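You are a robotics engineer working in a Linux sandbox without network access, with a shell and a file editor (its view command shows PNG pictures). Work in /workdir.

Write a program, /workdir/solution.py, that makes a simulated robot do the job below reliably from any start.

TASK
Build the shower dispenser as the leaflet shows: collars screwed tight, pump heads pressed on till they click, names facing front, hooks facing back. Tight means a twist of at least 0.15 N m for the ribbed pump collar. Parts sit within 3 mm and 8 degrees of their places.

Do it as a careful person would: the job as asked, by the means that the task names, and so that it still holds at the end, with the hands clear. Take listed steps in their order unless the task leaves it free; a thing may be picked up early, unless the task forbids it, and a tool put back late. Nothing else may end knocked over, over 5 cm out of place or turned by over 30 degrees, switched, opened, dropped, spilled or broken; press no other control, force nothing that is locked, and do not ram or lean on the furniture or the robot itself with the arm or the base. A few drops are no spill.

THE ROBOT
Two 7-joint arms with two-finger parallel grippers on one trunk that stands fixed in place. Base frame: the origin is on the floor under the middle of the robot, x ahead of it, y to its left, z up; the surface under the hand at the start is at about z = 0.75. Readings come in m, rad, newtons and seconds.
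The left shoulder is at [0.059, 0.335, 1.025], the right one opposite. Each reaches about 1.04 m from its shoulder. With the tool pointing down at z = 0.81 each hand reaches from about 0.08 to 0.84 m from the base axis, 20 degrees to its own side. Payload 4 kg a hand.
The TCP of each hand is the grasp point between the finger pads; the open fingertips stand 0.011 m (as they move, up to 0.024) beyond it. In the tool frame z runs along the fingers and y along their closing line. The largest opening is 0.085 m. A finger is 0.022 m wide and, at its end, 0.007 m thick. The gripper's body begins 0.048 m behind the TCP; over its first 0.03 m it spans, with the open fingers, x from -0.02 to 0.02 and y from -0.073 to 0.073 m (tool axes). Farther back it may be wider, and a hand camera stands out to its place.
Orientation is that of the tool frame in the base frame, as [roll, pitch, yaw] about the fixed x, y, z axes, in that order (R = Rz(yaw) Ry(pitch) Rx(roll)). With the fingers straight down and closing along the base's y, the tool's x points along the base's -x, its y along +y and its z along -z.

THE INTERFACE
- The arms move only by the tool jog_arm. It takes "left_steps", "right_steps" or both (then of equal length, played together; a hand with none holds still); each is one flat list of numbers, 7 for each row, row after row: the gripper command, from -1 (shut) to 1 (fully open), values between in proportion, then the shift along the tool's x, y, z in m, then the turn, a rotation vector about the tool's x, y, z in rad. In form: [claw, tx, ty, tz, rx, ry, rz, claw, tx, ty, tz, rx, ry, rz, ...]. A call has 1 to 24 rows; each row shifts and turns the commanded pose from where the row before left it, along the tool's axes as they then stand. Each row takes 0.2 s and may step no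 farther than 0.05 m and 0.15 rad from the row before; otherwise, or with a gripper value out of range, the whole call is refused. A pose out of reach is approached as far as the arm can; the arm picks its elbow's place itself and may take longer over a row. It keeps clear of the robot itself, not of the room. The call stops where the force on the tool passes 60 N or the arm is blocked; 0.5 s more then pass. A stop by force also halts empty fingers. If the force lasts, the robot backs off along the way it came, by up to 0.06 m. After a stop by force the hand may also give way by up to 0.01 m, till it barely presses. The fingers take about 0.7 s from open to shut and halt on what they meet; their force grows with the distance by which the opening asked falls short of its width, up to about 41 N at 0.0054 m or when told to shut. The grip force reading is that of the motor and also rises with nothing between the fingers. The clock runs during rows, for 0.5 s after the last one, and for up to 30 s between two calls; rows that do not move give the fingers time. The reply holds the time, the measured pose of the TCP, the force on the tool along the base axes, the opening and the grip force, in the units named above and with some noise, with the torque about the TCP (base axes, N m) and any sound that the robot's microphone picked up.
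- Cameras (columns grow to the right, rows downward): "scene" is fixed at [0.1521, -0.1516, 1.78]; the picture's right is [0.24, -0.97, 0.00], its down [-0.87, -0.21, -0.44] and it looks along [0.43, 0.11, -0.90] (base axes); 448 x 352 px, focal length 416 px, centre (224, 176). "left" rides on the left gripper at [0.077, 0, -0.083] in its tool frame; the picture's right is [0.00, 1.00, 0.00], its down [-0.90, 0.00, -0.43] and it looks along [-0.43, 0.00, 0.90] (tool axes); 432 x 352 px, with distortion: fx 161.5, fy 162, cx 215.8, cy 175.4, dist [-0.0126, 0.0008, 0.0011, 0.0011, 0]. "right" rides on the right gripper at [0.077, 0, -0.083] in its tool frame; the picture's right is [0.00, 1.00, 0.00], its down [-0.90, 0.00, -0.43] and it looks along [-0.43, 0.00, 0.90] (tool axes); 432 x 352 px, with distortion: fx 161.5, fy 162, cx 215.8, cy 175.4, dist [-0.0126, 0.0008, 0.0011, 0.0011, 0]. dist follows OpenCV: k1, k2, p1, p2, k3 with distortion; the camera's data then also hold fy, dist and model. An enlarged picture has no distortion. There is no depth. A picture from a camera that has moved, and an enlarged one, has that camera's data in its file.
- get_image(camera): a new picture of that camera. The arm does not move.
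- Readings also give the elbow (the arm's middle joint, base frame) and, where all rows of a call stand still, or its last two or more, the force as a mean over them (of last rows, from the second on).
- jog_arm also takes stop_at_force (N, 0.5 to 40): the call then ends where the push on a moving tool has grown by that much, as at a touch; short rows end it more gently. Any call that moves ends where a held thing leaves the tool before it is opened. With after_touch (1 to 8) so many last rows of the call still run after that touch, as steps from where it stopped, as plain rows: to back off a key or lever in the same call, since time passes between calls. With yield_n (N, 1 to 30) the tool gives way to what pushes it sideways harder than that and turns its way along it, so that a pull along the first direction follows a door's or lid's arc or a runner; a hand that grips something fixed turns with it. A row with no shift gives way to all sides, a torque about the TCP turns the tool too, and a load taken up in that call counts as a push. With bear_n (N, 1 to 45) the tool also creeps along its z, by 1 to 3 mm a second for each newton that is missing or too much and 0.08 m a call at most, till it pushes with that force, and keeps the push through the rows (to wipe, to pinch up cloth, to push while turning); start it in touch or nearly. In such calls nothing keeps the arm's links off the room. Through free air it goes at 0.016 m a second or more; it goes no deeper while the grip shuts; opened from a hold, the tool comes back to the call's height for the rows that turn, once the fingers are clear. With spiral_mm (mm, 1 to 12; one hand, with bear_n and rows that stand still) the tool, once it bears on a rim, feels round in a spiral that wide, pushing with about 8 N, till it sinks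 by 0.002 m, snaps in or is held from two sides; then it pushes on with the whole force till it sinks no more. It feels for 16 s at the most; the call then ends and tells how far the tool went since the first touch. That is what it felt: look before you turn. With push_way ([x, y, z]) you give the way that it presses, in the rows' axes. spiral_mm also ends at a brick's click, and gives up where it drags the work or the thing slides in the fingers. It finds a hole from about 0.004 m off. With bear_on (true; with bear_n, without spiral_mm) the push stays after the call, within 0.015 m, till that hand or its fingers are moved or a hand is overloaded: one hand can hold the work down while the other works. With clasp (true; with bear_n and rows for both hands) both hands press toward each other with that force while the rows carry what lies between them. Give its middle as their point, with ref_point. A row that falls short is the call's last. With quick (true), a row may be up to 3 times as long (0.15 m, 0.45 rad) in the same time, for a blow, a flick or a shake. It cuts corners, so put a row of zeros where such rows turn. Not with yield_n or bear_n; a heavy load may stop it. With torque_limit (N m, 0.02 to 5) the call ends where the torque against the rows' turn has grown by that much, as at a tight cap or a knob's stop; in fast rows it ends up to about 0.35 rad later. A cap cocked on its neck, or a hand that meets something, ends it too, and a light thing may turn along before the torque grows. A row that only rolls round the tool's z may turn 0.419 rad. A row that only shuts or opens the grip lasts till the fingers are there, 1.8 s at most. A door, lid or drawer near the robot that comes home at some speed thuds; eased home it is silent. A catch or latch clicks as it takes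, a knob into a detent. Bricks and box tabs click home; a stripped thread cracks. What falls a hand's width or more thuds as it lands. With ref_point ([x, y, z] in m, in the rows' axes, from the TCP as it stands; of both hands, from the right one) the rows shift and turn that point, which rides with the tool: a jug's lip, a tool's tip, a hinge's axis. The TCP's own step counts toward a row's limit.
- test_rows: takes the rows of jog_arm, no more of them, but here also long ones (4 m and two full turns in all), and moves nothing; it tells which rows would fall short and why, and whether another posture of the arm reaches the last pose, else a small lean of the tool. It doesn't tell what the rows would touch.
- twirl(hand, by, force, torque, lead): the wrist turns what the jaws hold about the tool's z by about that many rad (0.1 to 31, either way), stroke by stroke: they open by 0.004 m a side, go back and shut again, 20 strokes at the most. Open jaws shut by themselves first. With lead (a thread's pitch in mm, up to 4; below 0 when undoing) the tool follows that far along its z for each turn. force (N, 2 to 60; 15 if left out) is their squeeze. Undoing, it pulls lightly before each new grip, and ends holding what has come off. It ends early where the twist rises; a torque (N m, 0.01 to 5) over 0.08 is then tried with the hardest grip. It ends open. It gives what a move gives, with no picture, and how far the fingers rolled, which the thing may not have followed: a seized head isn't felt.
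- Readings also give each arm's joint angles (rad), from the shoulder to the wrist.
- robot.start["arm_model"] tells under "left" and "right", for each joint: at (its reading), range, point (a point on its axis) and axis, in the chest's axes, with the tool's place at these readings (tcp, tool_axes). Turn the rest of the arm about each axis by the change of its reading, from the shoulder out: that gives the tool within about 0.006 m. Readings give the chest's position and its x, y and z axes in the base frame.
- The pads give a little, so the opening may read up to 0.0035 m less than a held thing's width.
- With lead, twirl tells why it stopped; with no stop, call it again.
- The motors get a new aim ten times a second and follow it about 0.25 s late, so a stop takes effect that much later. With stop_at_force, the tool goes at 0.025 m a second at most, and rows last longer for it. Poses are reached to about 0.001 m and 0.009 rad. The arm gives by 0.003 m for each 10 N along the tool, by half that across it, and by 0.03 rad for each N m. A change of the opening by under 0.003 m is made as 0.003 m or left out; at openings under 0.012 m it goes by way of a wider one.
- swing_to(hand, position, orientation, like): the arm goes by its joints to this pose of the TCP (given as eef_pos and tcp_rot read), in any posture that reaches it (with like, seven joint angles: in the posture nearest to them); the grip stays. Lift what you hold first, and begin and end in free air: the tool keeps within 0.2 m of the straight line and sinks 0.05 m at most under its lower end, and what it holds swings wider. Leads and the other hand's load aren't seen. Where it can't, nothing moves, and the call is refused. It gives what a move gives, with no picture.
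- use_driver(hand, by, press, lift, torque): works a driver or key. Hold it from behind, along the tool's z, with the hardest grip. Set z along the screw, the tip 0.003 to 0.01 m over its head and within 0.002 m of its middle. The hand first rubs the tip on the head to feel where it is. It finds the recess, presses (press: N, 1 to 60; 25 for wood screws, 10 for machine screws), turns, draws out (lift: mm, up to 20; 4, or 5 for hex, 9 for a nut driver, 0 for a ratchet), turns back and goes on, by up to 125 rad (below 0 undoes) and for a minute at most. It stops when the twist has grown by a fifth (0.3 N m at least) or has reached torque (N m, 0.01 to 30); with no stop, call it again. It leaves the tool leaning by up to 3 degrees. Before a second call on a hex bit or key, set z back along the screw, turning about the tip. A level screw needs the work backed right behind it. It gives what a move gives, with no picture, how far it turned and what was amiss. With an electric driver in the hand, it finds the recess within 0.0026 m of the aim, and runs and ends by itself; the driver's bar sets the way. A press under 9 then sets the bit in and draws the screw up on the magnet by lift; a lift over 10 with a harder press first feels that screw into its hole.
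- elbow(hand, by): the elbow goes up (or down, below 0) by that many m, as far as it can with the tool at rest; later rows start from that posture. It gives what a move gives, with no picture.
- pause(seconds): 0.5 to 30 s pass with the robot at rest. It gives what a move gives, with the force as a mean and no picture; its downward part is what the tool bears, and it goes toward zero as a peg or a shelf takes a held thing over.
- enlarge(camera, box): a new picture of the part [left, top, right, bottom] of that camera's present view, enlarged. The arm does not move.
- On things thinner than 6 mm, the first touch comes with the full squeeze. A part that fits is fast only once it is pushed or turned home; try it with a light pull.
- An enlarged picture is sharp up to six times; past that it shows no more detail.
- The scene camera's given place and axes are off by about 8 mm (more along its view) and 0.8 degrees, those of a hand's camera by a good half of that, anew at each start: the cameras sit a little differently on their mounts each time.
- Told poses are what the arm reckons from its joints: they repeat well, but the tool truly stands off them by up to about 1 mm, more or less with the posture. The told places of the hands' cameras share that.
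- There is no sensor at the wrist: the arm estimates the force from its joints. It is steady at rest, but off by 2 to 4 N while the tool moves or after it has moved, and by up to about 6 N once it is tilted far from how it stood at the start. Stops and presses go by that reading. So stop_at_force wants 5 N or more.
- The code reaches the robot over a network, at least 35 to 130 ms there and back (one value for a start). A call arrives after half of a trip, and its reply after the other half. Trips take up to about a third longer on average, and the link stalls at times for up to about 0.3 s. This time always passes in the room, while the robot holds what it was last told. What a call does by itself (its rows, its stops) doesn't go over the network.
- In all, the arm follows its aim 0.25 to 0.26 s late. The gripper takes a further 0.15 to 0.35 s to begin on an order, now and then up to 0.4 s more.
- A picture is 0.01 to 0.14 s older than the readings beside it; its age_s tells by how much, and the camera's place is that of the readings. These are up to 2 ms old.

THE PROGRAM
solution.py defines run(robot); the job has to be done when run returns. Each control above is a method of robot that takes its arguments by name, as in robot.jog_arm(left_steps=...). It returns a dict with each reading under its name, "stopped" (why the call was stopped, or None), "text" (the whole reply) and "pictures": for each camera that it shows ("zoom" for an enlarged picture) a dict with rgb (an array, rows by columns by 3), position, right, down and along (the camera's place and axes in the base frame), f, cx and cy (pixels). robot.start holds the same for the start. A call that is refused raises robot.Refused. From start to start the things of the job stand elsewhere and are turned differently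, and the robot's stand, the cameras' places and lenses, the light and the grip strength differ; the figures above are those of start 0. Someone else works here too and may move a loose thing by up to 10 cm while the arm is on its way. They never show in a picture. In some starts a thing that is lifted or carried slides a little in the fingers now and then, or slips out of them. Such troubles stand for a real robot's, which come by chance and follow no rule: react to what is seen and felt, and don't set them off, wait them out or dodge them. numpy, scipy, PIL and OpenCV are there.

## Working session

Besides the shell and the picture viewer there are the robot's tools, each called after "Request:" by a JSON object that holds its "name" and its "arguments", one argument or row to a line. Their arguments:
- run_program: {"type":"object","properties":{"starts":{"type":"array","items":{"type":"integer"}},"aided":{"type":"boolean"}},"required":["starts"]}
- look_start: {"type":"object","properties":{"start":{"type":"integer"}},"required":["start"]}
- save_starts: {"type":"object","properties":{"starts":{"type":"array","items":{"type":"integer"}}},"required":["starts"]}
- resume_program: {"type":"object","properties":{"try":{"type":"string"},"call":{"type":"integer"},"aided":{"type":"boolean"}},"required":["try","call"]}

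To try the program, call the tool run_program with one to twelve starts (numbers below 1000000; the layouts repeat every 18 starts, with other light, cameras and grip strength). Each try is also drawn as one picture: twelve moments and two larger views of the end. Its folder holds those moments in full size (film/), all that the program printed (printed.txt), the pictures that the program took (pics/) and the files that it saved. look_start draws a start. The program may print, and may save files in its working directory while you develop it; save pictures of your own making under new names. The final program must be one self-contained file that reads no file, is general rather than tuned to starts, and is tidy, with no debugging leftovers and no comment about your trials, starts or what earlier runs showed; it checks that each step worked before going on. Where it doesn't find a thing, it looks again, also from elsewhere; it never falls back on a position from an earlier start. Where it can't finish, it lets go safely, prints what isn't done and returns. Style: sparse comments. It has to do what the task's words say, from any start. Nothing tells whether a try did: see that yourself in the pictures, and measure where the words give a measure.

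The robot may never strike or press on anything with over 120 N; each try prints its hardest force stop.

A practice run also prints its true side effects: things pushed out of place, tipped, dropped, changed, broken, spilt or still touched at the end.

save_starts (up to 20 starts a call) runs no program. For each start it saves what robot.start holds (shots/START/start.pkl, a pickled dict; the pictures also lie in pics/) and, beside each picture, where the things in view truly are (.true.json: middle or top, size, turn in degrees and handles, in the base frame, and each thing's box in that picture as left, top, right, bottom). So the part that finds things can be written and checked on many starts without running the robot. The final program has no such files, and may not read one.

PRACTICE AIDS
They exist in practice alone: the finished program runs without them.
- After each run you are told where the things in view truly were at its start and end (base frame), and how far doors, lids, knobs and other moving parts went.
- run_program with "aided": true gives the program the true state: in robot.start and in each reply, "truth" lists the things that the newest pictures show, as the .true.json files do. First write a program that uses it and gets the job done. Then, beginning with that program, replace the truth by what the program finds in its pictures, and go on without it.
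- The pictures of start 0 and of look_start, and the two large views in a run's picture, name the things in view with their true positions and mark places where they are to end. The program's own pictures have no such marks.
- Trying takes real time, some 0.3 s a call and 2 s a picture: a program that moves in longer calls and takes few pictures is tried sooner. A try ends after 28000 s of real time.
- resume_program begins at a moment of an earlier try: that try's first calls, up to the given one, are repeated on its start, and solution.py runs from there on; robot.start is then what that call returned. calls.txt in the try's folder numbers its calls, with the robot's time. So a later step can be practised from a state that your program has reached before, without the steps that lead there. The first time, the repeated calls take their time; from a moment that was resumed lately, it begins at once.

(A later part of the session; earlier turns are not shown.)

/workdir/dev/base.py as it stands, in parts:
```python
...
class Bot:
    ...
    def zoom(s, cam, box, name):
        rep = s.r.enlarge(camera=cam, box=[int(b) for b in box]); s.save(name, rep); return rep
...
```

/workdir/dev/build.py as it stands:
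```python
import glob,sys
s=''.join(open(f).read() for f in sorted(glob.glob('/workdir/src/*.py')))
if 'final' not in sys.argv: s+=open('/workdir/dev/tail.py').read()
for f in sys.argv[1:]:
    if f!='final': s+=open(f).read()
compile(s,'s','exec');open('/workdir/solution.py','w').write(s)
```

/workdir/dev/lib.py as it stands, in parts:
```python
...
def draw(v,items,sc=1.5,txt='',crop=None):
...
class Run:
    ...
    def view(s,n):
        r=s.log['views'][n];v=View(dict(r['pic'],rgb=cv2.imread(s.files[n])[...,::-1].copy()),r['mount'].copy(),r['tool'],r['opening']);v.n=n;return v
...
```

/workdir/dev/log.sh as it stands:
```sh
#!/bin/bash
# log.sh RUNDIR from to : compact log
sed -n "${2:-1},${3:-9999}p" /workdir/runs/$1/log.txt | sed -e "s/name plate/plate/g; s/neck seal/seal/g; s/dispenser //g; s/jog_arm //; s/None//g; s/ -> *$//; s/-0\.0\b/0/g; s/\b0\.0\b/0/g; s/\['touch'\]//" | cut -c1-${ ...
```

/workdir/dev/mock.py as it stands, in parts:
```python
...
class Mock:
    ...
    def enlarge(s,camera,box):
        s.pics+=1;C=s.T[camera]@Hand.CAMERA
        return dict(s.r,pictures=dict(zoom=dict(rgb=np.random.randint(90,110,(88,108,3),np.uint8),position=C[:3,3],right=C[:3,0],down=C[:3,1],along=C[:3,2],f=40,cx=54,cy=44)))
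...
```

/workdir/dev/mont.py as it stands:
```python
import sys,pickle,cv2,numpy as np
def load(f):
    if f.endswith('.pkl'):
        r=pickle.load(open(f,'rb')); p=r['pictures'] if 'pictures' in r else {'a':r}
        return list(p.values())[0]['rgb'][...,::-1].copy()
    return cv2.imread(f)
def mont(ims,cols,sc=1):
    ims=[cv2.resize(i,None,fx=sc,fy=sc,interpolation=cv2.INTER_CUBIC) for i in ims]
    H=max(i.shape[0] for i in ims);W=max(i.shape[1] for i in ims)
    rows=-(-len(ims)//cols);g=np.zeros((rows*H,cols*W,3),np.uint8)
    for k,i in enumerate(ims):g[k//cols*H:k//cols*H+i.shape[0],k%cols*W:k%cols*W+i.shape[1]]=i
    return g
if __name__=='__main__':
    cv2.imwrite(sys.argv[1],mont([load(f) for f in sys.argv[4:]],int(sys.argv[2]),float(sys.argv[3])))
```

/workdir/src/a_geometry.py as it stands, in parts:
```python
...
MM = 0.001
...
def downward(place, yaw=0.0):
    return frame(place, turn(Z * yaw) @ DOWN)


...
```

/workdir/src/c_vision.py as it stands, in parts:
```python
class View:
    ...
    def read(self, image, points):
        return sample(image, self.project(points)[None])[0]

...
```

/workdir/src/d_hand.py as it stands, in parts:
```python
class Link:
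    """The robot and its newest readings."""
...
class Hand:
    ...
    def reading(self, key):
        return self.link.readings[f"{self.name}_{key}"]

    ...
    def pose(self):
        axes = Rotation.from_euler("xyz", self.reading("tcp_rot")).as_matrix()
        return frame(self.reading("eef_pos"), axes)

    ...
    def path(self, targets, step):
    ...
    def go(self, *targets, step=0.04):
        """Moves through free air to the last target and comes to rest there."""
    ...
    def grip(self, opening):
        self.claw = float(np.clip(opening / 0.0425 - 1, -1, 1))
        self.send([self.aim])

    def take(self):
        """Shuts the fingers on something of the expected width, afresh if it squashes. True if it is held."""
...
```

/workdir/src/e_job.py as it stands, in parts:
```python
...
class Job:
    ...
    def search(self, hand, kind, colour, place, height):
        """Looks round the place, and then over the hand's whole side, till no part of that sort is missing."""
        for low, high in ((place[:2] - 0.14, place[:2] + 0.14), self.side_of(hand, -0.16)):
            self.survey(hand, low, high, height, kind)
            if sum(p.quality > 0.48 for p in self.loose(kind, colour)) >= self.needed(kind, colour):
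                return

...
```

```bash
cd /workdir && n=$(grep -an 'slipped' runs/022_start111/log.txt | head -1 | cut -d: -f1); dev/log.sh 022_start111 $((n-6)) $((n+30)) 220; cat tmp/calls.py
```

```text
107/39   look_closely green plate[455.7 365.4 762.2|-0.1 -0.4 -0.1]q0.84
107/39      true-est green plate [-0.6 -0.4 -0.3] yaw -90.0 tilt 0
113/40   LIH green plate q0.83 [0.5 0.1 43.5|180.0 -0.1 -180.0] w40.0
113/40      true-est green plate [-0.2 -0.4 -0.4] yaw -90.0 tilt 0
113/40  *put l 0 t=254
114/40    >  [503.5 133.9 854.5] w0.0 F [-0.8, 1.5, 1.4] ['stopped in row 13 (left hand): the held thing left the tool; the commanded pose is now the measured one']
114/40    !! aim_at the green plate has slipped out w0.0 [503.5 133.9 854.5|179.9 0.2 -179.8]
114/40   !! put the green plate has slipped out w0.0 [503.5 133.9 854.5|179.9 0.2 -179.8]
115/40  *search l plate green [503.5 133.9 854.5] 0.2050 t=258
115/40   *survey l [363.5  -6.1] [643.5 273.9] 0.2050 plate t=258
124/44    spot 4.4s (green plate[503.2 182.9 760.1|-0.1 -0.4 0.2]q0.68 green plate[524.9 167.1 751.5|-22.5 90.0 68.5]q0.09 green plate[437.2 235.8 761.8|0.4 0 61.0]q0.00 green plate[381.7 228.3 761.6|-0.1 0.1 145.1]q0.00
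124/44  TRUE [('orange plate', array([455., 205., 780.]), -90.0, 0), ('green plate', array([502., 182., 778.]), -90.0, 0), ('blue plate', array([495., -42., 784.]), -90.0, 0)]
124/44  LOOSE [('green plate[503.2 182.9 760.1|-0.1 -0.4 0.2]q0.68', array([503. , 182.9, 778.2]))]
124/44  *make_ready l green plate[503.2 182.9 760.1|-0.1 -0.4 0.2]q0.68 t=270
124/44   *pick l green bottle[401.1 210.8 761.3|0.2 -0.3 54.4]q0.69 0 t=270
127/45    look_closely green bottle[400.5 210.8 761.2|0 -0.8 54.5]q0.71
127/45       true-est green bottle [-0.2 -0.3 -1.9] yaw 144.0 tilt 0
132/46    LIH green bottle q0.66 [-0.5 -0.5 62.9|179.7 0.1 179.9] w46.0
132/46       true-est green bottle [-0.6 -0.9 -0.7] yaw 144.0 tilt 0
132/46   *put_down l green plate[503.2 182.9 760.1|-0.1 -0.4 0.2]q0.68 t=288
132/46    free_place green plate[503.2 182.9 760.1|-0.1 -0.4 0.2]q0.68 -> ([612.9 250.5 759.6|0 0 -120.0] R)
135/47    LIH green bottle q0.65 [-0.6 0.5 63.1|179.4 0.1 179.9] w46.0
135/47       true-est green bottle [-0.4  0.2 -0.7] yaw -30.0 tilt 1
137/47    > 5 [612.6 252.2 823.4] w46.0 F [-1.6, -0.1, 0.7] 
139/47   *pick l green plate[503.2 182.9 760.1|-0.1 -0.4 0.2]q0.68 40 t=304
142/48    look_closely green plate[503.6 182.8 760.3|0 -1.1 0.2]q0.81
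142/48       true-est green plate [-1.3 -0.8 -0.4] yaw -90.0 tilt 0
146/49    look_closely green plate[503.3 181.9 760.5|0 -1.4 0.1]q0.84
146/49       true-est green plate [-0.8  0.1 -0.6] yaw -90.0 tilt 0
152/50    LIH green plate q0.60 [-8.9 1.2 43.2|-180.0 -39.8 -0.1] w40.0
152/50       true-est green plate [-0.9  0.6 -0.8] yaw -90.0 tilt 0
152/50   *put_down l  t=332
152/50    free_place  -> ([455.7 285.6 761.6|0 0 0.2] R)
153/50    >  [481.8 287.  849.7] w40.0 F [-1.0, 0.9, -0.2] ['left hand out of reach, approached as far as the arm can: row 8 (row 8: joint 4 at its end (1 is at the shoulder); short by 0.023 m and 0 rad)']
155/50    >  [481.2 286.7 849.5] w40.0 F [-0.9, -0.3, 1.1] ['left hand out of reach, approached as far as the arm can: row 1 (row 1: joint 4 at its end (1 is at the shoulder); short by 0.023 m and 0 rad)']
157/50    >  [480.1 287.  848.8] w40.0 F [-1.9, -0.7, 0.5] ['left hand out of reach, approached as far as the arm can: row 1 (row 1: joint 4 at its end (1 is at the shoulder); short by 0.023 m and 0 rad)']
159/50    >  [478.8 286.6 848.8] w40.0 F [-0.9, 0.5, 3.2] ['left hand out of reach, approached as far as the arm can: row 1 (row 1: joint 4 at its end (1 is at the shoulder); short by 0.022 m and 0 rad)']
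import pickle,sys,numpy as np
np.set_printoptions(precision=1,suppress=True,linewidth=200)
d=sys.argv[1];a,b=map(int,sys.argv[2:4])
C=pickle.load(open(f'/workdir/runs/{d}/log.pkl','rb'))['calls']
T=open(f'/workdir/runs/{d}/calls.txt').read().split('\n')
for i in range(a,b+1):
    c=C[i-1];h='left' if 'left_eef_pos' in c else 'right'
    if c[h+'_eef_pos'] is None: print(i,'pic');continue
    print(i,h[0],np.array(c[h+'_eef_pos'])*1000,np.degrees(c[h+'_tcp_rot']),'w%.1f'%(c[h+'_opening']*1000),np.array(c[h+'_contact_force']),'j7 %.2f'%c[h+'_joint angles'][6],'t%.1f'%c['clock'],(c['stopped'] or '')[:60])
```

```bash
cd /workdir && python3 tmp/calls.py 022_start125 523 531; python3 tmp/calls.py 022_start125 541 550;  python3 tmp/calls.py 022_start108 276 286; echo; grep -n -a 'pick l neck' runs/022_start125/log.txt | head -3; python3 tmp/calls.py 022_start125 478 488
```

```text
523 l [700.  216.9 966.7] [-180.     0.4 -179.9] w35.5 [0.3 2.  0.2] j7 2.72 t804.3 
524 l [566.8 288.2 809.7] [-179.9    0.4 -180. ] w35.5 [1.7 2.  0.2] j7 2.48 t807.3 
525 pic
526 l [567.5 288.4 803. ] [-179.9    0.4 -180. ] w35.5 [1.5 1.4 1.3] j7 2.48 t808.7 
527 l [567.3 287.8 788. ] [-179.9    0.4 -180. ] w35.5 [2.4 1.8 1.6] j7 2.46 t809.9 
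528 l [567.2 287.8 788. ] [-179.9    0.4 -180. ] w10.4 [2.3 1.7 1.6] j7 2.46 t811.2 
529 l [567.2 287.8 788. ] [-179.9    0.4 -180. ] w35.2 [2.2 1.7 1.5] j7 2.46 t812.4 
530 l [567.6 288.3 811.1] [-179.9    0.4 -180. ] w35.2 [1.1 3.3 1.2] j7 2.48 t813.6 
531 l [567.6 288.3 811. ] [-179.9    0.4 -180. ] w32.3 [1.3 3.3 1.4] j7 2.48 t814.9 
541 l [667.9 218.2 979.8] [179.9  -0.1 180. ] w35.5 [-0.5  0.3  0.3] j7 2.67 t839.2 
542 l [568.1 288.9 809.7] [179.9  -0.1 180. ] w35.5 [0.7 1.5 2. ] j7 2.50 t842.1 
543 pic
544 l [567.4 288.5 802.3] [179.9  -0.1 180. ] w35.5 [ 0.4  1.  -0.6] j7 2.49 t843.5 
545 l [567.5 288.1 787.2] [179.9  -0.1 180. ] w35.5 [1.2 1.1 0.7] j7 2.48 t844.7 
546 l [567.8 288.2 787.4] [179.9  -0.1 180. ] w35.5 [1.1 1.2 0.8] j7 2.48 t845.6 
547 l [567.9 288.4 787.7] [179.9  -0.1 180. ] w10.4 [1.1 1.3 1.9] j7 2.48 t847.0 
548 l [567.9 288.4 787.7] [179.9  -0.1 180. ] w35.2 [0.8 1.4 1.3] j7 2.48 t848.4 
549 l [568.1 288.5 810.4] [179.9  -0.1 180. ] w35.2 [1.7 1.9 0.9] j7 2.50 t849.6 
550 l [568.1 288.5 810.3] [179.9  -0.1 180. ] w32.3 [1.4 1.9 1.1] j7 2.50 t850.9 
276 l [612.8 -70.2 964.9] [ 180.    -0.2 -179.7] w35.6 [ 0.4 -0.1 -1.2] j7 2.48 t493.5 
277 l [619.1 -57.7 809.6] [-180.    -0.2 -179.6] w35.6 [ 0.5  0.  -1.4] j7 2.44 t495.9 
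278 pic
279 l [620.5 -57.7 802.1] [ 180.    -0.2 -179.7] w35.6 [-1.2 -0.8 -1.1] j7 2.44 t497.2 
280 l [620.1 -57.2 786.6] [ 180.    -0.2 -179.7] w35.6 [ 0.   0.1 -1.2] j7 2.44 t498.4 
281 l [620.5 -57.3 787.3] [ 180.    -0.2 -179.7] w35.6 [ 0.   0.  -0.9] j7 2.44 t499.4 
282 l [620.5 -57.3 787.3] [ 180.    -0.2 -179.6] w10.4 [ 0.1  0.1 -0.9] j7 2.44 t500.7 
283 l [620.5 -57.3 787.2] [ 180.    -0.2 -179.6] w35.3 [-0.1  0.  -1.2] j7 2.44 t502.1 
284 l [620.1 -57.4 810.6] [-180.    -0.1 -179.7] w35.3 [ 1.3 -0.4 -1.3] j7 2.44 t503.3 
285 l [620.1 -57.4 810.6] [ 180.    -0.1 -179.6] w32.5 [ 1.2 -0.3 -1.1] j7 2.44 t504.5 
286 l [ 567.2 -116.7  979.6] [179.9   0.3 179.8] w32.5 [ 0.7 -0.3 -1.5] j7 2.38 t507.3 

269:470/98  *pick l neck seal[535.1 206.2 770.2|-0.0 0.0 -0.0]q0.74 t=719
289:499/103  *pick l neck seal[535.1 286.2 770.2|-0.0 0.0 -0.0]q0.74 t=761
304:522/109  *pick l neck seal[567.2 287.8 760.2|0.0 -0.0 -0.0]q0.77 t=793
478 l [535.8 205.6 816.5] [ 179.8    0.  -180. ] w23.7 [-0.9  1.9  0.7] j7 2.29 t732.0 
479 pic
480 l [543.2 -43.2 909.8] [179.8   0.2 179.6] w23.7 [ 1.3  0.3 -0.3] j7 2.13 t737.8 
481 l [543.3 -43.1 909.5] [179.9   0.1 179.6] w23.7 [ 1.3  0.5 -0.2] j7 2.13 t738.5 
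482 l [543.4 -43.1 909.6] [179.9   0.2 179.6] w23.7 [ 1.4  0.3 -0.3] j7 2.13 t739.9 
483 pic
484 pic
485 l [542.7 -43.6 888.1] [179.9   0.1 179.6] w23.7 [1.  1.4 1.5] j7 2.12 t741.8 
486 l [542.7 -43.7 888.2] [179.9   0.1 179.6] w23.7 [0.9 1.3 1.5] j7 2.12 t743.1 
487 l [544.9 -43.3 888.1] [179.9   0.1 179.6] w23.7 [0.8 2.3 0.8] j7 2.12 t744.3 
488 l [545.  -43.4 888.2] [179.9   0.2 179.6] w23.7 [0.7 2.2 0.8] j7 2.12 t745.3 
```

```bash
cd /workdir && export OMP_NUM_THREADS=1
cat > tmp/v.py <<'EOF'
exec(open('/workdir/dev/lib.py').read())
ims=[]
for a in sys.argv[2:]:
    r,n=a.split(':');ims.append(draw(Run('022_start'+r).view(int(n)),[],1.0,a))
print(ims[0].shape);cv2.imwrite('/workdir/tmp/a.png',mont(ims,int(sys.argv[1])))
EOF
python3 tmp/v.py 4 123:35 123:37 120:326 120:328 120:346 120:348 125:347 125:349 111:301 125:333 123:454 120:372
```

```text
(349, 432, 3)
```

View /workdir/tmp/a.png

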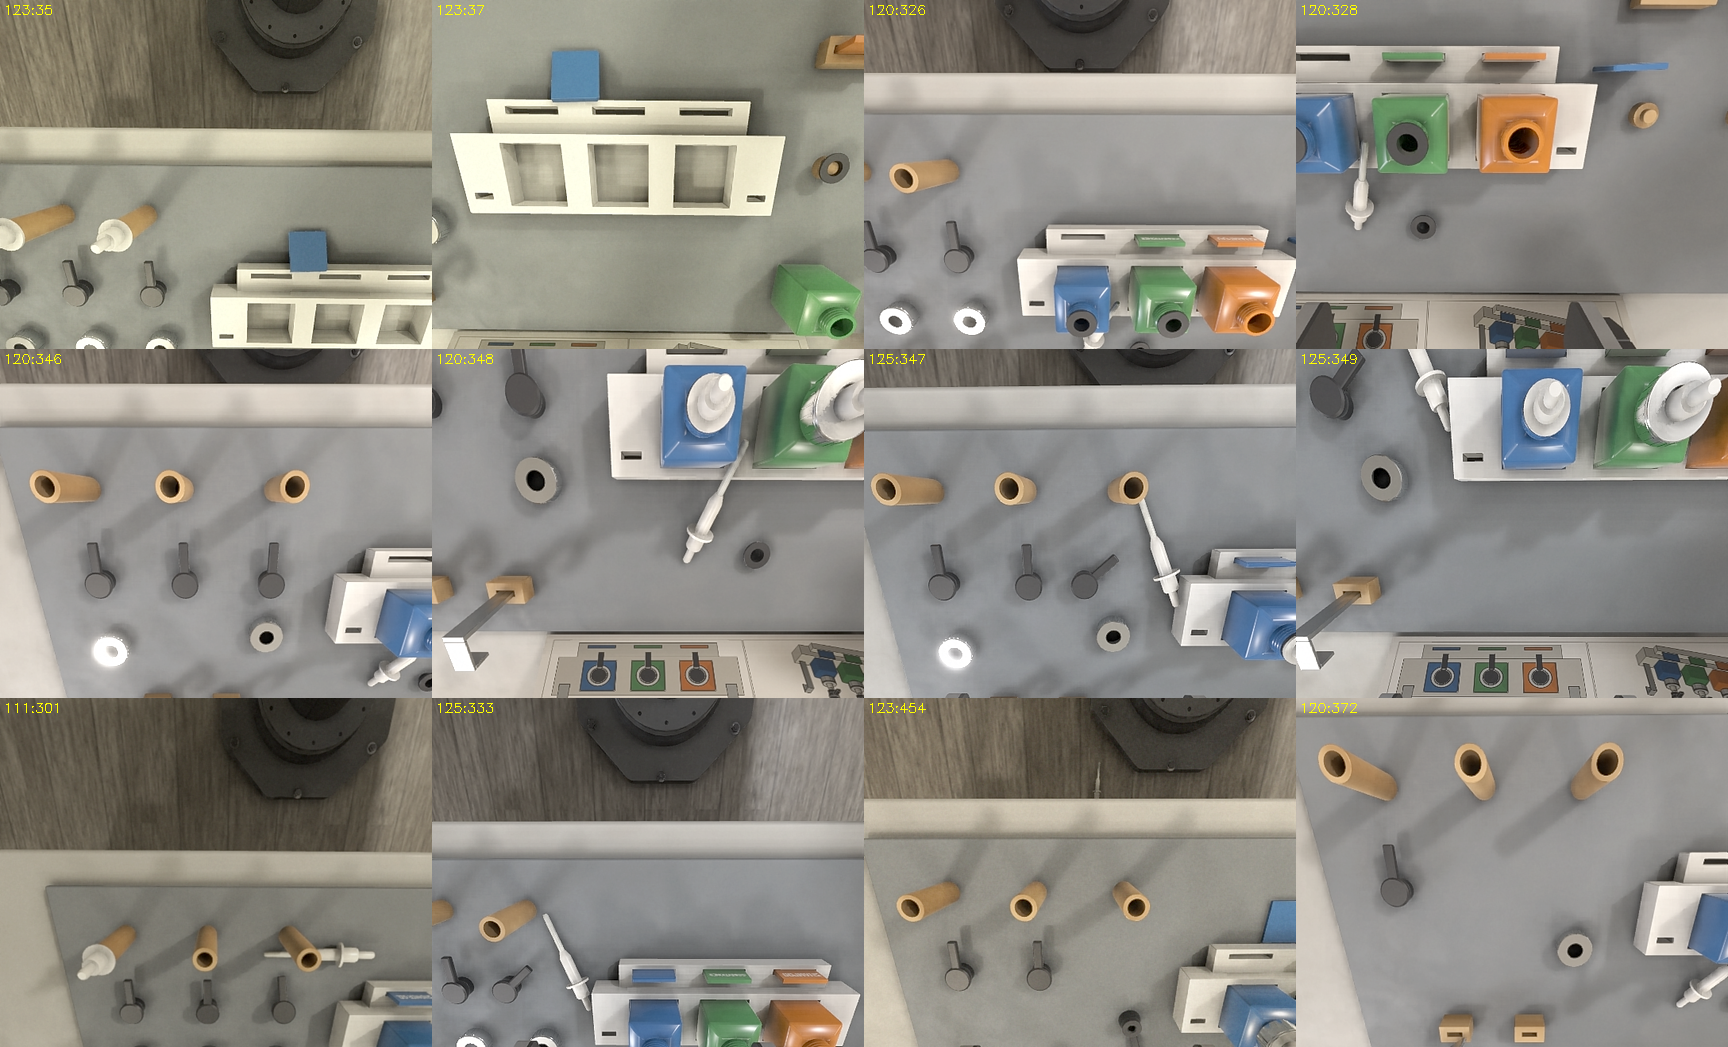

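```bash
cd /workdir && cat > tmp/x.py <<'EOF'


def run(robot):
    link = Link(robot); h = Hand(link, 'left')
    def things(word, pic=True):
        r = robot.enlarge(camera='left', box=[136, 150, 296, 280]) if pic else link.readings
        T = r['truth']; T = T['things'] if isinstance(T, dict) else T
        return min((t for t in T if word in t['name']), key=lambda t: np.linalg.norm(np.array(t['centre']) - h.pose[:3, 3]), default=None)
    def say(w, t=None):
        print(w, 'w%.1f' % (h.opening * 1000), 'g%.1f' % h.reading('grip_force'), np.round(h.pose[:3, 3] * 1000, 1), t and (t['centre'], t['tilt']), flush=True)
    h.width = .0235; h.grip(.0355)
    h.go(downward([.535, .155, .9]), downward([.535, .155, .7975])); h.take(); say('holder')
    h.go(downward([.535, .155, .83]), downward([.60, .2, .83]), downward([.60, .2, .788]), step=.02); h.grip(.0355); h.go(downward([.60, .2, .82]))
    for asks, z in (((22,), 0), ((20.5,), 0), ((18,), 0), ((22, 0), 0), ((0,), 0), ((0,), 3.5), ((20.5, 'air'), 0)):
        t = things('seal'); x, y, _ = t['centre']; print('==', asks, z, t['centre'], t['tilt'])
        h.go(downward([x, y, .7875 + z * MM]), step=.01)
        for a in asks:
            if a != 'air': h.grip(a * MM); say(' grip %s' % a)
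        h.go(downward([x, y, .80]), step=.008); say(' lifted', things('seal'))
        if 'air' in asks: h.grip(0); say(' shut in air')
        h.go(downward([x, y + .06, .80]), downward([x, y - .06, .80]), downward([.60, .2, .80]), step=.03); say(' carried', things('seal'))
        h.go(downward([.60, .2, .788 + z * MM]), step=.008); h.grip(.0355); h.go(downward([.60, .2, .82]))
EOF
python3 dev/build.py final tmp/x.py
```

```text
(no output)
```

Request:
{"name": "run_program", "arguments": {
  "starts": [1],
  "aided": true
}}

```text
start 1: the program crashed; ended at 82 s after 67 calls; force stops 0; side effects: none; picture: runs/023_start1/film.png
truly, at the start (base frame, m): orange dispenser bottle middle [0.689, 0.394, 0.803], turned 2.0 degrees; neck seal middle [0.535, 0.315, 0.775], turned -90.0 degrees; dispenser pump middle [0.44, -0.215, 0.814], turned -90.0 degrees; orange name plate middle [0.455, 0.155, 0.78], turned -90.0 degrees; green dispenser bottle middle [0.65, 0.155, 0.803], turned -90.0 degrees; neck seal middle [0.535, 0.235, 0.775], turned -90.0 degrees; dispenser pump middle [0.44, -0.295, 0.814], turned -90.0 degrees; green name plate middle [0.455, 0.315, 0.78], turned -90.0 degrees; blue dispenser bottle middle [0.623, 0.291, 0.803], turned -166.0 degrees; neck seal middle [0.535, 0.155, 0.775], turned -90.0 degrees; dispenser pump middle [0.44, -0.375, 0.814], turned -90.0 degrees; blue name plate middle [0.455, 0.235, 0.78], turned -90.0 degrees; hanging hook middle [0.679, -0.255, 0.814], turned -90.0 degrees; hanging hook middle [0.679, -0.335, 0.814], turned -90.0 degrees; ribbed pump collar middle [0.59, -0.215, 0.769], turned -90.0 degrees; pump head middle [0.507, -0.215, 0.77], turned -90.0 degrees
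truly, at the end (base frame, m): orange dispenser bottle middle [0.689, 0.394, 0.803], turned 2.0 degrees; neck seal middle [0.535, 0.315, 0.775], turned -90.0 degrees; dispenser pump middle [0.44, -0.215, 0.814], turned -90.0 degrees; orange name plate middle [0.455, 0.155, 0.78], turned -90.0 degrees; green dispenser bottle middle [0.65, 0.155, 0.803], turned -90.0 degrees; neck seal middle [0.535, 0.235, 0.775], turned -90.0 degrees; dispenser pump middle [0.44, -0.295, 0.814], turned -90.0 degrees; green name plate middle [0.455, 0.315, 0.78], turned -90.0 degrees; blue dispenser bottle middle [0.625, 0.322, 0.803], turned 177.0 degrees; neck seal middle [0.591, 0.127, 0.765], turned -55.0 degrees; dispenser pump middle [0.44, -0.375, 0.814], turned -90.0 degrees; blue name plate middle [0.455, 0.235, 0.78], turned -90.0 degrees; hanging hook middle [0.68, -0.255, 0.814], turned -90.0 degrees; hanging hook middle [0.68, -0.335, 0.814], turned -90.0 degrees; ribbed pump collar middle [0.59, -0.215, 0.769], turned -90.0 degrees; pump head middle [0.507, -0.215, 0.77], turned -90.0 degrees
holder w21.3 g45.7 [534.4 154.5 798. ] None
== (22,) 0 [0.6, 0.2, 0.765] 0
 grip 22 w22.1 g0.2 [599.6 199.5 787.3] None
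 lifted w22.1 g0.1 [599.7 199.2 800.2] ([0.6, 0.199, 0.778], 0)
 carried w22.1 g0.4 [599.3 199.7 799.9] ([0.599, 0.2, 0.778], 0)
== (20.5,) 0 [0.599, 0.2, 0.765] 0
 grip 20.5 w20.0 g0.0 [598.5 199.7 788.1] None
 lifted w20.0 g0.1 [599.1 199.5 799.9] ([0.6, 0.199, 0.765], 0)
 carried w20.0 g0.0 [599.7 199.6 799.8] ([0.6, 0.199, 0.765], 0)
== (18,) 0 [0.6, 0.2, 0.765] 0
 grip 18 w18.7 g1.4 [599.6 199.4 787.9] None
 lifted w17.9 g0.1 [599.7 199.3 800.1] ([0.6, 0.199, 0.765], 0)
 carried w17.9 g0.0 [599.2 199.2 800.3] ([0.6, 0.199, 0.765], 0)
== (22, 0) 0 [0.6, 0.199, 0.765] 0
 grip 22 w22.1 g0.0 [600.2 199.  787.4] None
 grip 0 w10.4 g45.9 [600.2 199.  787.6] None
 lifted w10.4 g45.9 [600.3 199.1 800.4] ([0.6, 0.199, 0.778], 2)
 carried w10.4 g46.1 [600.2 199.9 800.4] ([0.6, 0.2, 0.778], 2)
== (0,) 0 [0.6, 0.197, 0.765] 0
 grip 0 w10.4 g45.8 [600.  197.1 787.8] None
 lifted w10.4 g45.7 [600.6 196.5 800.6] ([0.601, 0.196, 0.778], 3)
 carried w10.4 g45.6 [600.7 199.7 800.2] ([0.601, 0.199, 0.778], 3)
== (0,) 3.5 [0.6, 0.197, 0.765] 0
 grip 0 w3.1 g41.4 [602.5 198.7 799.9] None
 lifted w3.6 g41.3 [601.2 197.1 800.8] ([0.601, 0.198, 0.77], 76)
Traceback (most recent call last):
  File "solution.py", line 1637, in run
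    h.go(downward([x, y + .06, .80]), downward([x, y - .06, .80]), downward([.60, .2, .80]), step=.03); say(' carried', things('seal'))
    ~~~~^^^^^^^^^^^^^^^^^^^^^^^^^^^^^^^^^^^^^^^^^^^^^^^^^^^^^^^^^^^^^^^^^^^^^^^^^^^^^^^^^^^^^^^^^^^^^^
  File "solution.py", line 798, in go
    raise Lost(f"the {self.name} arm met something")
<run_path>.Lost: the left arm met something
```

```bash
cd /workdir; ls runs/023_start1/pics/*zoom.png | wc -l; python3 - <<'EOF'
import glob,cv2,sys
sys.path.insert(0,'dev')
from mont import mont
F=sorted(glob.glob('runs/023_start1/pics/*zoom.png'))
ims=[]
for i in (1,4,7,10,11,13,14,16):
    im=cv2.imread(F[i]);im=(255*(im/255.)**.6).astype('uint8');cv2.putText(im,str(i),(3,14),0,.5,(0,255,255),1);ims.append(im)
cv2.imwrite('tmp/a.png',mont(ims,4))
EOF
```

```text
17
```

View /workdir/tmp/a.png

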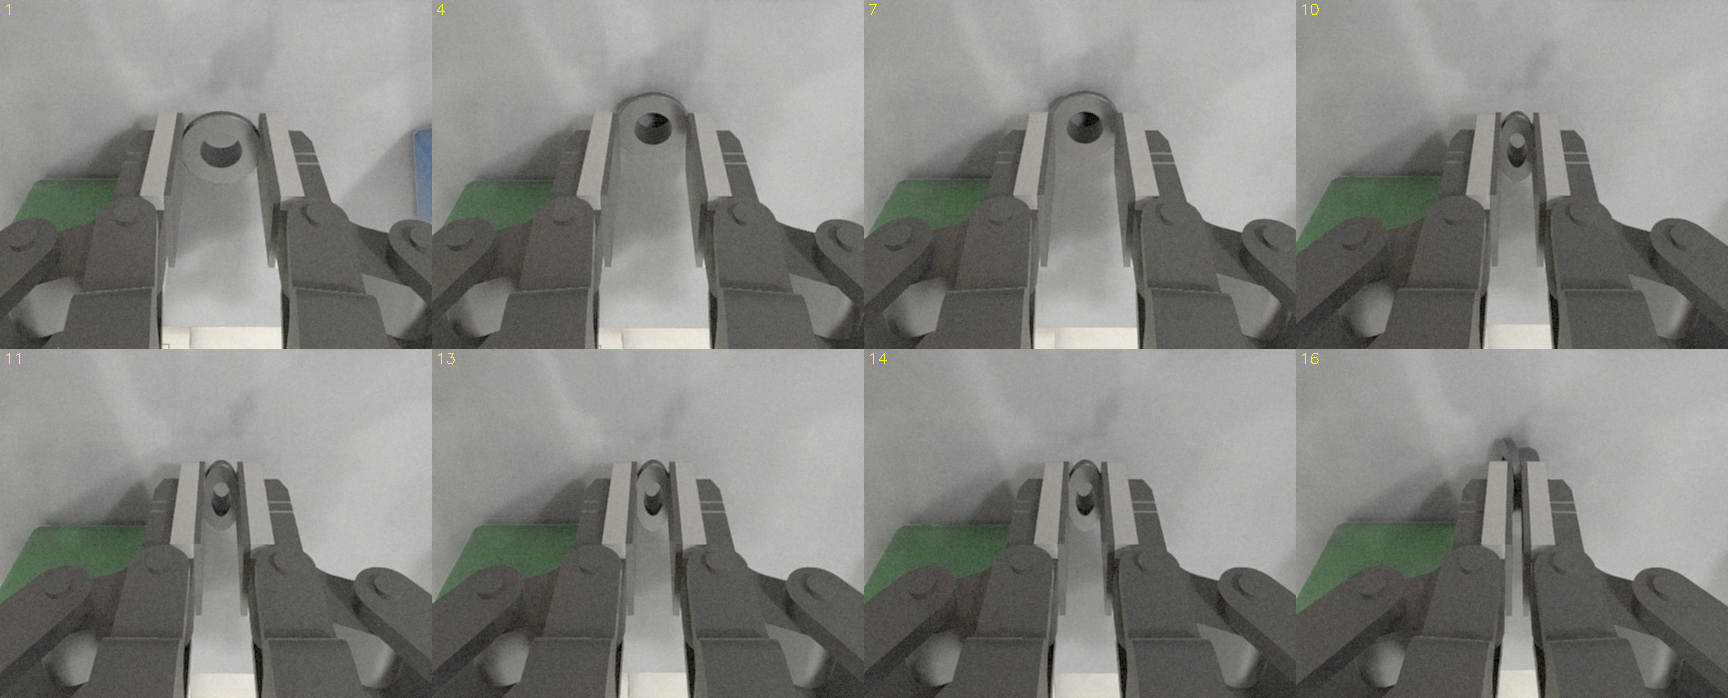

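```bash
cd /workdir && n=$(grep -an 'DROP blue' runs/022_start125/log.txt | cut -d: -f1); dev/log.sh 022_start125 $((n+8)) $((n+140)) 170 | grep -av -e '> 6 ' -e TRUE -e '\*survey' -e 'spot' | cut -c1-165 | head -95
```

```text
96/39  *make_ready l blue plate[445.2 -53.6 762.6|-164.4 90.0 -125.8]q0.74 t=206
98/40    look_closely blue plate[445.4 -53.8 762.8|-129.6 90.0 -91.1]q0.76
98/40       true-est blue plate [-0.5 -0.5 -0.8] yaw 129.0 tilt 90
99/41   find_top blue plate[473.7 -31.2 762.8|50.4 90.0 -91.1]q0.76
99/41   *pick l blue plate[473.7 -31.2 762.8|50.4 90.0 -91.1]q0.76 40 t=213
101/42    look_closely blue plate[473.6 -31.3 762.9|64.4 89.9 -77.2]q0.75
101/42       true-est blue plate [-0.4 -0.5 -0.9] yaw 129.0 tilt 90
105/43    look_closely blue plate[472.7 -30.4 763.0|58.0 89.9 -83.5]q0.75
105/43       true-est blue plate [ 0.4 -1.3 -1.1] yaw 129.0 tilt 90
111/44    LIH blue plate q0.73 [9.8 -1.6 43.9|179.5 -40.1 -179.4] w40.0
111/44       true-est blue plate [ 0.9 -0.9 -1.4] yaw 128.0 tilt 90
111/44   *put_down l  t=233
111/44    free_place  -> ([495.2 -41.3 766.3|0 0 180.0] R)
115/45    LIH blue plate q0.77 [9.4 0.2 43.2|-179.6 40.1 0.6] w40.0
115/45       true-est blue plate [ 1.1 -0.1 -0.5] yaw -90.0 tilt 180
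119/46     LIH blue plate q0.79 [9.2 0.3 42.9|-179.5 40.1 0.6] w40.0
119/46        true-est blue plate [ 1.1 -0.2 -1.2] yaw -90.0 tilt 180
134/46    lower_in over 0.8 off [-1.1 -1.5]
136/46  *pick l blue plate[494.1 -42.8 766.3|0 0 180.0]q0.79 t=273
139/47   look_closely blue plate[495.6 -42.3 766.3|0 -0.1 -180.0]q0.66
139/47      true-est blue plate [-0.6 -0.7 -0.4] yaw -90.0 tilt 180
145/48   LIH blue plate q0.70 [0.4 1.0 43.0|179.6 0.2 -0.4] w40.0
145/48      true-est blue plate [-0.2 -0.6 -0.3] yaw -90.0 tilt 180
145/48  *put l -1 t=285
148/49    base True q0.91 [542.6 27.2 794.3|0 0 0]
149/50    LIH blue plate q0.72 [0.2 -1.2 42.9|179.5 0.3 -0.4] w40.0
149/50       true-est blue plate [-0.8 -1.5 -0.7] yaw 90.0 tilt 180
149/50   seat [495.6 -40.8 766.3|0 0 0]
154/51    LIH blue plate q0.74 [0.1 -1.3 42.8|179.4 0.3 -0.4] w40.0
154/51       true-est blue plate [-0.7 -2.2 -0.7] yaw 90.0 tilt 180
171/52    LIH blue plate q0.74 [0.2 -1.4 42.9|179.4 0.4 -0.6] w40.0
171/52       true-est blue plate [-0.2 -2.3 -0.6] yaw 90.0 tilt 180
190/53    LIH blue plate q0.72 [0.1 -1.5 42.8|179.4 0.4 -0.6] w40.0
190/53       true-est blue plate [-0.5 -1.5 -0.6] yaw 90.0 tilt 180
209/54    LIH blue plate q0.76 [-0.2 -1.8 42.6|179.4 0.4 -0.7] w40.0
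209/54       true-est blue plate [ 0.4 -2.6 -0.6] yaw 90.0 tilt 180
228/55    LIH blue plate q0.77 [-0.1 -1.6 42.8|179.4 0.4 -0.8] w40.0
228/55       true-est blue plate [-0.1 -1.7 -0.3] yaw 90.0 tilt 180
229/55    !! lower_in the blue plate doesn't go in w40.0 [498.1 -42.2 825.4|-179.9 0.1 -0.8]
229/55   !! put the blue plate doesn't go in w40.0 [498.1 -42.2 825.4|-179.9 0.1 -0.8]
229/55  *put_down l t=388
229/55   free_place  -> ([495.6 -40.8 766.3|0 0 180.0] R)
232/56   LIH blue plate q0.69 [0.4 0.6 43.1|179.5 0.5 -0.8] w40.0
232/56      true-est blue plate [-0.4 -0.8 -0.7] yaw -90.0 tilt 179
236/57    LIH blue plate q0.67 [0.3 0.6 43.2|179.6 0.5 -0.7] w40.0
236/57       true-est blue plate [-0.2 -0.  -0.2] yaw -90.0 tilt 180
254/58    LIH blue plate q0.67 [0.1 0.6 43.2|179.6 0.5 -0.7] w40.0
254/58       true-est blue plate [-0.8 -0.1 -0.1] yaw -90.0 tilt 180
273/59    LIH blue plate q0.68 [0.3 0.5 43.2|179.7 0.5 -0.6] w40.0
273/59       true-est blue plate [-0.2  0.   0.4] yaw -90.0 tilt 180
292/60    LIH blue plate q0.74 [0.2 0.3 43.1|179.6 0.5 -0.6] w40.0
292/60       true-est blue plate [-0.5 -0.2 -0.1] yaw -90.0 tilt 180
311/61    LIH blue plate q0.70 [0.3 0.6 43.1|179.7 0.6 -0.6] w40.0
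311/61       true-est blue plate [-0.2 -0.8  0.1] yaw -90.0 tilt 180
312/61    !! lower_in the blue plate doesn't go in w40.0 [498.1 -39.7 825.0|-179.7 0.3 179.2]
312/61   !! put_down the blue plate doesn't go in w40.0 [498.1 -39.7 825.0|-179.7 0.3 179.2]
312/61  *put_down l t=489
312/61   free_place  -> ([495.6 -40.8 766.3|0 0 180.0] R)
314/62   LIH blue plate q0.72 [0.4 0.4 42.9|179.7 0.6 -0.5] w40.0
314/62      true-est blue plate [-0.4 -0.8  0. ] yaw -90.0 tilt 180
318/63    LIH blue plate q0.68 [0.5 0.8 43.0|179.8 0.7 -0.5] w40.0
318/63       true-est blue plate [-0.2 -0.9 -0. ] yaw -90.0 tilt 180
333/63   lower_in over -0.4 off [ 0.2 -1.2]
335/63  *search l plate blue [498.1 -39.7 825. ] 0.2350 t=518
344/67  LOOSE [('blue plate[495.5 -42.5 766.3|0.1 -1.3 179.9]q0.64', array([495.9, -42.5, 784.4]))]
344/67  *make_ready l blue plate[495.5 -42.5 766.3|0.1 -1.3 179.9]q0.64 t=530
344/67  *pick l blue plate[495.5 -42.5 766.3|0.1 -1.3 179.9]q0.64 t=530
347/68   look_closely blue plate[495.3 -42.5 766.2|0.2 -1.6 178.9]q0.68
347/68      true-est blue plate [ 0.2 -0.6 -0.3] yaw -90.0 tilt 180
353/69   LIH blue plate q0.66 [-0.3 -0.1 43.3|180.0 0 0] w40.0
```

```bash
cd /workdir && cat > tmp/pecks.py <<'EOF'
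import re,glob,sys,collections
S=collections.defaultdict(list)
for d in sorted(sum((glob.glob(f'/workdir/runs/{r}_*') for r in sys.argv[1:]),[])):
    kind=None;n=0
    for l in open(d+'/log.txt',errors='ignore'):
        m=re.search(r'\*mount_part \w (.*?) -?\d t=',l)
        if m: kind=m.group(1)
        if ' seat [' in l: n=0;on=True
        if '> jog_arm 6 ' in l: n+=1
        m=re.search(r'lower_in over (\S+) off \[(.*)\]',l)
        if m: S[kind].append(n);n=0
        if '!! lower_in' in l: S[kind].append('F');n=0
for k,v in S.items(): print(k,''.join(str(x) if x=='F' or x<10 else '(%d)'%x for x in v))
EOF
python3 tmp/pecks.py 019 020 022; n=$(grep -an 'DROP hook' runs/022_start111/log.txt | cut -d: -f1); dev/log.sh 022_start111 $((n-22)) $((n+60)) 170 | grep -av -e '> 6 ' -e '\*survey' -e '!! put' | cut -c1-175
```

```text
name plate 1111112111121011113111112111111111111111121111116FF5611
bottle 111111111111111101111111011111111111111111111111111111
neck seal 111111111111111111111341111111111111011111111111
pump 111011111111111111111111111111111111111111111111
collar 213111111112111211111111111111111111111111113
pump head 11111111111111111111111111111111F111111111
hook 061001054(11)111001000010100010
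1264/336   lower_in over -1.9 off [-0.1  0.2]
1267/337   inspect hook[559.1 137.8 767.8|-0.1 2.7 -0.5]q0.77 -> True
1267/337      true-est hanging hook [-0.6  1.3 -0.2] yaw -90.0 tilt 3
1267/337 *mount_part r hook -1 t=2219
1267/337  *make_ready r hook[665.1 -284.9 761.9|0 2.8 1.4]q0.61 t=2219
1267/337  *pick r hook[665.1 -284.9 761.9|0 2.8 1.4]q0.61 t=2219
1270/338   look_closely hook[665.8 -284.2 760.1|0.7 3.8 -0.4]q0.67
1270/338      true-est hanging hook [-1.4  1.   0.8] yaw -90.0 tilt 4
1277/338   >  [ 687.5 -290.1  906.9] w0.0 F [3.1, -1.7, 0.5] ['stopped in row 5 (right hand): the held thing left the tool; the commanded pose is now the measured one']
1277/338   !! pick the hook has slipped out w0.0 [687.5 -290.1 906.9|-176.0 -10.7 88.8]
1278/338  *search r hook  [ 687.5 -290.1  906.9] 0.2050 t=2235
1287/342    spot 41.3s (hook[664.8 -284.9 760.9|-0.1 3.9 0]q0.56 hook[720.9 -198.6 760.2|2.0 2.3 3.9]q0.47 hook[826.2 -206.5 756.1|-90.6 -6.6 90.1]q0.44 hook[722.7 -205.0
1287/342  TRUE [('hanging hook', array([573., 139., 821.]), -90.0, 3), ('hanging hook', array([ 680., -285.,  814.]), -90.0, 4)]
1287/342  LOOSE [('hook[664.8 -284.9 760.9|-0.1 3.9 0]q0.56', array([ 680.4, -284.8,  814. ]))]
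1287/342  *make_ready r hook[664.8 -284.9 760.9|-0.1 3.9 0]q0.56 t=2249
1287/342  *pick r hook[664.8 -284.9 760.9|-0.1 3.9 0]q0.56 t=2249
1290/343   look_closely hook[665.6 -287.6 760.0|-0.8 4.1 -0.1]q0.70
1290/343      true-est hanging hook [-1.4  1.9  1. ] yaw -90.0 tilt 4
1295/344   LIH hook q0.68 [-16.2 -10.6 116.9|170.1 0.1 90.2] w28.1
1295/344      true-est hanging hook [-0.9  2.6  1.4] yaw -90.0 tilt 4
1295/344  *put r -1 t=2291
1296/344    DROP hook row 4 of 21 [650.4 -163.9 800.5|-0.4 1.3 -0.2]
1296/344    !! aim_at the hook has slipped out w42.9 [663.8 -167.2 918.1|-178.6 -9.5 89.8]
1297/344  *search r hook  [ 663.8 -167.2  918.1] 0.2200 t=2294
1306/348    spot 36.3s (hook[619.7 -173.8 767.2|90.1 0.1 140.1]q0.59 hook[724.3 -96.4 763.5|91.9 0.4 1.3]q0.46 hook[732.7 -105.8 761.0|1.2 2.5 177.3]q0.33 hook[719.4 -98.
1306/348  TRUE [('hanging hook', array([573., 139., 821.]), -90.0, 3), ('hanging hook', array([ 645., -125.,  767.]), 64.0, 90)]
1306/348  LOOSE [('hook[619.7 -173.8 767.2|90.1 0.1 140.1]q0.59', array([ 645.2, -124.7,  767.2]))]
1306/348  *make_ready r hook[619.7 -173.8 767.2|90.1 0.1 140.1]q0.59 t=2308
1306/348   *pick r hook[619.7 -173.8 767.2|90.1 0.1 140.1]q0.59 90 t=2308
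1308/349    look_closely hook[619.8 -173.9 767.0|90.0 0.3 140.1]q0.70
1308/349       true-est hanging hook [-0.3 -0.2  0.1] yaw 64.0 tilt 90
1314/350    look_closely hook[621.1 -175.9 767.2|90.0 0.1 140.1]q0.70
1314/350       true-est hanging hook [-1.5  1.8 -0.2] yaw 64.0 tilt 90
1320/351    LIH hook q0.61 [-94.3 13.7 19.9|-89.9 0.5 -89.7] w28.1
1320/351       true-est hanging hook [-0.8  1.5 -0.1] yaw -160.0 tilt 90
1320/351   *put_down r  t=2358
1320/351    free_place  -> ([555.9 -145.5 767.0|90.0 0 0] R)
1323/352    LIH hook q0.66 [-93.4 12.3 20.1|-89.9 -0.8 -89.7] w28.1
1323/352       true-est hanging hook [ 1.1 -0.1 -0. ] yaw 147.0 tilt 90
1325/352    > 5 [ 570.  -238.9  787.1] w28.1 F [0.9, -2.8, 2.2] 
1327/352   *pick r hook[557.3 -145.6 767.0|90.0 0 0]q0.66 40 t=2373
1332/353    look_closely hook[559.0 -145.7 766.6|90.0 -0.1 0.2]q0.60
1332/353       true-est hanging hook [-0.2  0.6  0.4] yaw -1.0 tilt 90
1336/354    look_closely hook[559.3 -146.4 766.4|90.0 0 0.4]q0.62
1336/354       true-est hanging hook [-0.6  1.3  0.6] yaw -1.0 tilt 90
1342/355    LIH hook q0.68 [57.7 -11.4 98.3|-140.0 -0.7 90.0] w28.1
1342/355       true-est hanging hook [-0.6  1.1  0.4] yaw -43.0 tilt 90
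1342/355   *put_down r  t=2400
1342/355    free_place  -> ([666.2 -205.6 761.0|0 0 -0.2] R)
1344/356    LIH hook q0.60 [57.9 -11.8 98.2|-140.0 -1.3 90.2] w28.1
1344/356       true-est hanging hook [-1.5  0.8 -1.6] yaw -90.0 tilt 0
1347/356    lower_in over 1.8 off [0.2 0. ]
1349/356  *pick r hook[666.4 -205.6 761.0|0 3.0 -0.2]q0.60 t=2416
1352/357   look_closely hook[665.5 -206.0 759.3|0.3 3.9 -0.4]q0.65
1352/357      true-est hanging hook [-1.2  1.4  1.6] yaw -90.0 tilt 4
1358/358   LIH hook q0.61 [-16.6 -10.8 117.0|169.8 0 90.3] w28.1
1358/358      true-est hanging hook [-0.4  0.9  1.3] yaw -90.0 tilt 4
1358/358  *put r -1 t=2427
1360/359    base True q0.68 [543.8 24.4 794.0|0 0 0.1]
1361/360    LIH hook q0.65 [-16.8 -10.7 116.9|169.8 -0.1 90.2] w28.1
1361/360       true-est hanging hook [-1.1  1.7  1.3] yaw -89.0 tilt 0
1361/360   seat [560.0 -88.5 768.0|0 0 0.1]
1364/360   lower_in over -1.5 off [0.2 0.4]
1367/361   inspect hook[559.5 -88.6 767.8|-0.1 2.3 0.4]q0.74 -> True
1367/361      true-est hanging hook [-0.6  1.4 -0.3] yaw -90.0 tilt 2
```

```bash
cd /workdir && n=$(grep -an 'mount_part r pump head' runs/022_start111/log.txt | tail -2 | head -1 | cut -d: -f1); dev/log.sh 022_start111 $n $((n+70)) 170 | grep -av -e '\*survey' -e '!! put' | awk '/> 6 /{c++; if(c>8) next} {print}' | cut -c1-165 | head -52
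```

```text
1136/318 *mount_part r pump head 0 t=2046
1136/318  *make_ready r pump head[518.0 -165.2 761.3|0 0 -0.5]q0.42 t=2046
1136/318  *pick r pump head[518.0 -165.2 761.3|0 0 -0.5]q0.42 t=2046
1139/319   look_closely pump head[517.8 -165.2 761.5|0 0 4.1]q0.54
1139/319      true-est pump head [ 2.6  0.1 -3. ] yaw -86.0 tilt 24
1145/320   LIH pump head q0.69 [-4.1 -0.3 24.8|179.9 19.0 179.9] w24.7
1145/320      true-est pump head [ 1.8  0.6 -1.2] yaw -86.0 tilt 23
1145/320  *put r 0 t=2058
1147/321    base True q0.81 [543.0 25.5 794.0|0 0 0]
1148/322    LIH pump head q0.46 [-3.4 -0.1 20.8|179.9 19.0 177.9] w23.9
1148/322       true-est pump head [ 2.   4.5 -4.5] yaw -108.0 tilt 6
1148/322   seat [542.9 25.2 880.0|0 0 0]
1150/322    > 6 [546.6  25.9 911.8] w23.9 F [1.0, -1.7, 3.0] 
1151/323    LIH pump head q0.51 [-4.0 -1.7 22.0|180.0 19.0 -161.9] w23.9
1151/323       true-est pump head [ 1.4  0.8 -3. ] yaw -110.0 tilt 4
1154/323    > 6 [546.8  27.1 911.9] w23.9 F [0.4, -0.8, 2.4] 
1157/323    > 6 [546.4  28.  912. ] w23.9 F [1.1, -1.0, 2.7] 
1160/323    > 6 [545.4  27.9 911.9] w23.9 F [1.2, -1.0, 2.0] 
1163/323    > 6 [546.   26.5 911.8] w23.9 F [-0.3, -1.2, 2.0] 
1166/323    > 6 [546.5  26.3 911.9] w23.9 F [0.2, -0.3, 2.3] 
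1169/323    > 6 [547.   26.5 912.2] w23.9 F [0.9, -1.6, 2.9] 
1170/324    LIH pump head q0.54 [-4.3 -1.8 22.1|180.0 19.0 -161.7] w23.9
1170/324       true-est pump head [ 0.8  1.3 -2.2] yaw -110.0 tilt 4
1173/324    > 6 [546.7  28.  912.1] w23.9 F [1.3, -0.9, 2.6] 
1189/325    LIH pump head q0.57 [-4.3 -1.9 22.0|-180.0 19.0 -161.7] w23.9
1189/325       true-est pump head [ 0.6  1.2 -2.8] yaw -110.0 tilt 4
1208/326    LIH pump head q0.56 [-4.3 -1.9 22.1|-180.0 19.0 -161.8] w23.9
1208/326       true-est pump head [ 0.9  1.3 -2.9] yaw -110.0 tilt 4
1227/327    LIH pump head q0.56 [-4.2 -1.9 22.2|-180.0 19.0 -161.9] w23.9
1227/327       true-est pump head [ 1.1  0.8 -2.4] yaw -109.0 tilt 4
1228/327    !! lower_in the pump head doesn't go in w23.9 [548.9 27.1 914.3|-179.3 -19.2 177.9]
1228/327  *put_down r t=2160
1228/327    !! free_place there is no room to put the pump head down w23.9 [548.9 27.1 914.3|-179.3 -19.2 177.9]
1228/327  !! mount_part there is no room to put the pump head down w23.9 [548.9 27.1 914.3|-179.3 -19.2 177.9]
1228/327 *put_down r t=2160
1228/327   !! free_place there is no room to put the pump head down w23.9 [548.9 27.1 914.3|-179.3 -19.2 177.9]
1229/327 *mount_part r pump head -1 t=2162
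1229/327  *make_ready r pump head[520.1 -244.9 760.8|0 0.1 0.4]q0.61 t=2162
1229/327  *pick r pump head[520.1 -244.9 760.8|0 0.1 0.4]q0.61 t=2162
1232/328   look_closely pump head[520.1 -244.7 760.7|0 0.1 0.3]q0.76
1232/328      true-est pump head [ 21.3 274.7 125.8] yaw -109.0 tilt 6
1238/329   LIH pump head q0.73 [0 -0.1 28.1|179.8 -0.1 -179.8] w24.7
1238/329      true-est pump head [ 21.  274.6 114. ] yaw -109.0 tilt 6
1238/329  *put r -1 t=2173
1240/330    base True q0.72 [542.6 25.6 794.0|0 0 0]
1241/331    LIH pump head q0.74 [-0.1 0.1 28.1|179.7 -0.1 -179.7] w24.7
1241/331       true-est pump head [ -1.5  85.4 -33.3] yaw -109.0 tilt 6
1241/331   seat [543.4 -41.6 880.0|0 0 0]
1243/331   lower_in over 6.9 off [-0.   1.1]
1244/331   > 30 [542.1 -41.  908.8] w24.7 F [1.9, -2.3, 3.7] ['heard: snap', 'touch']
```

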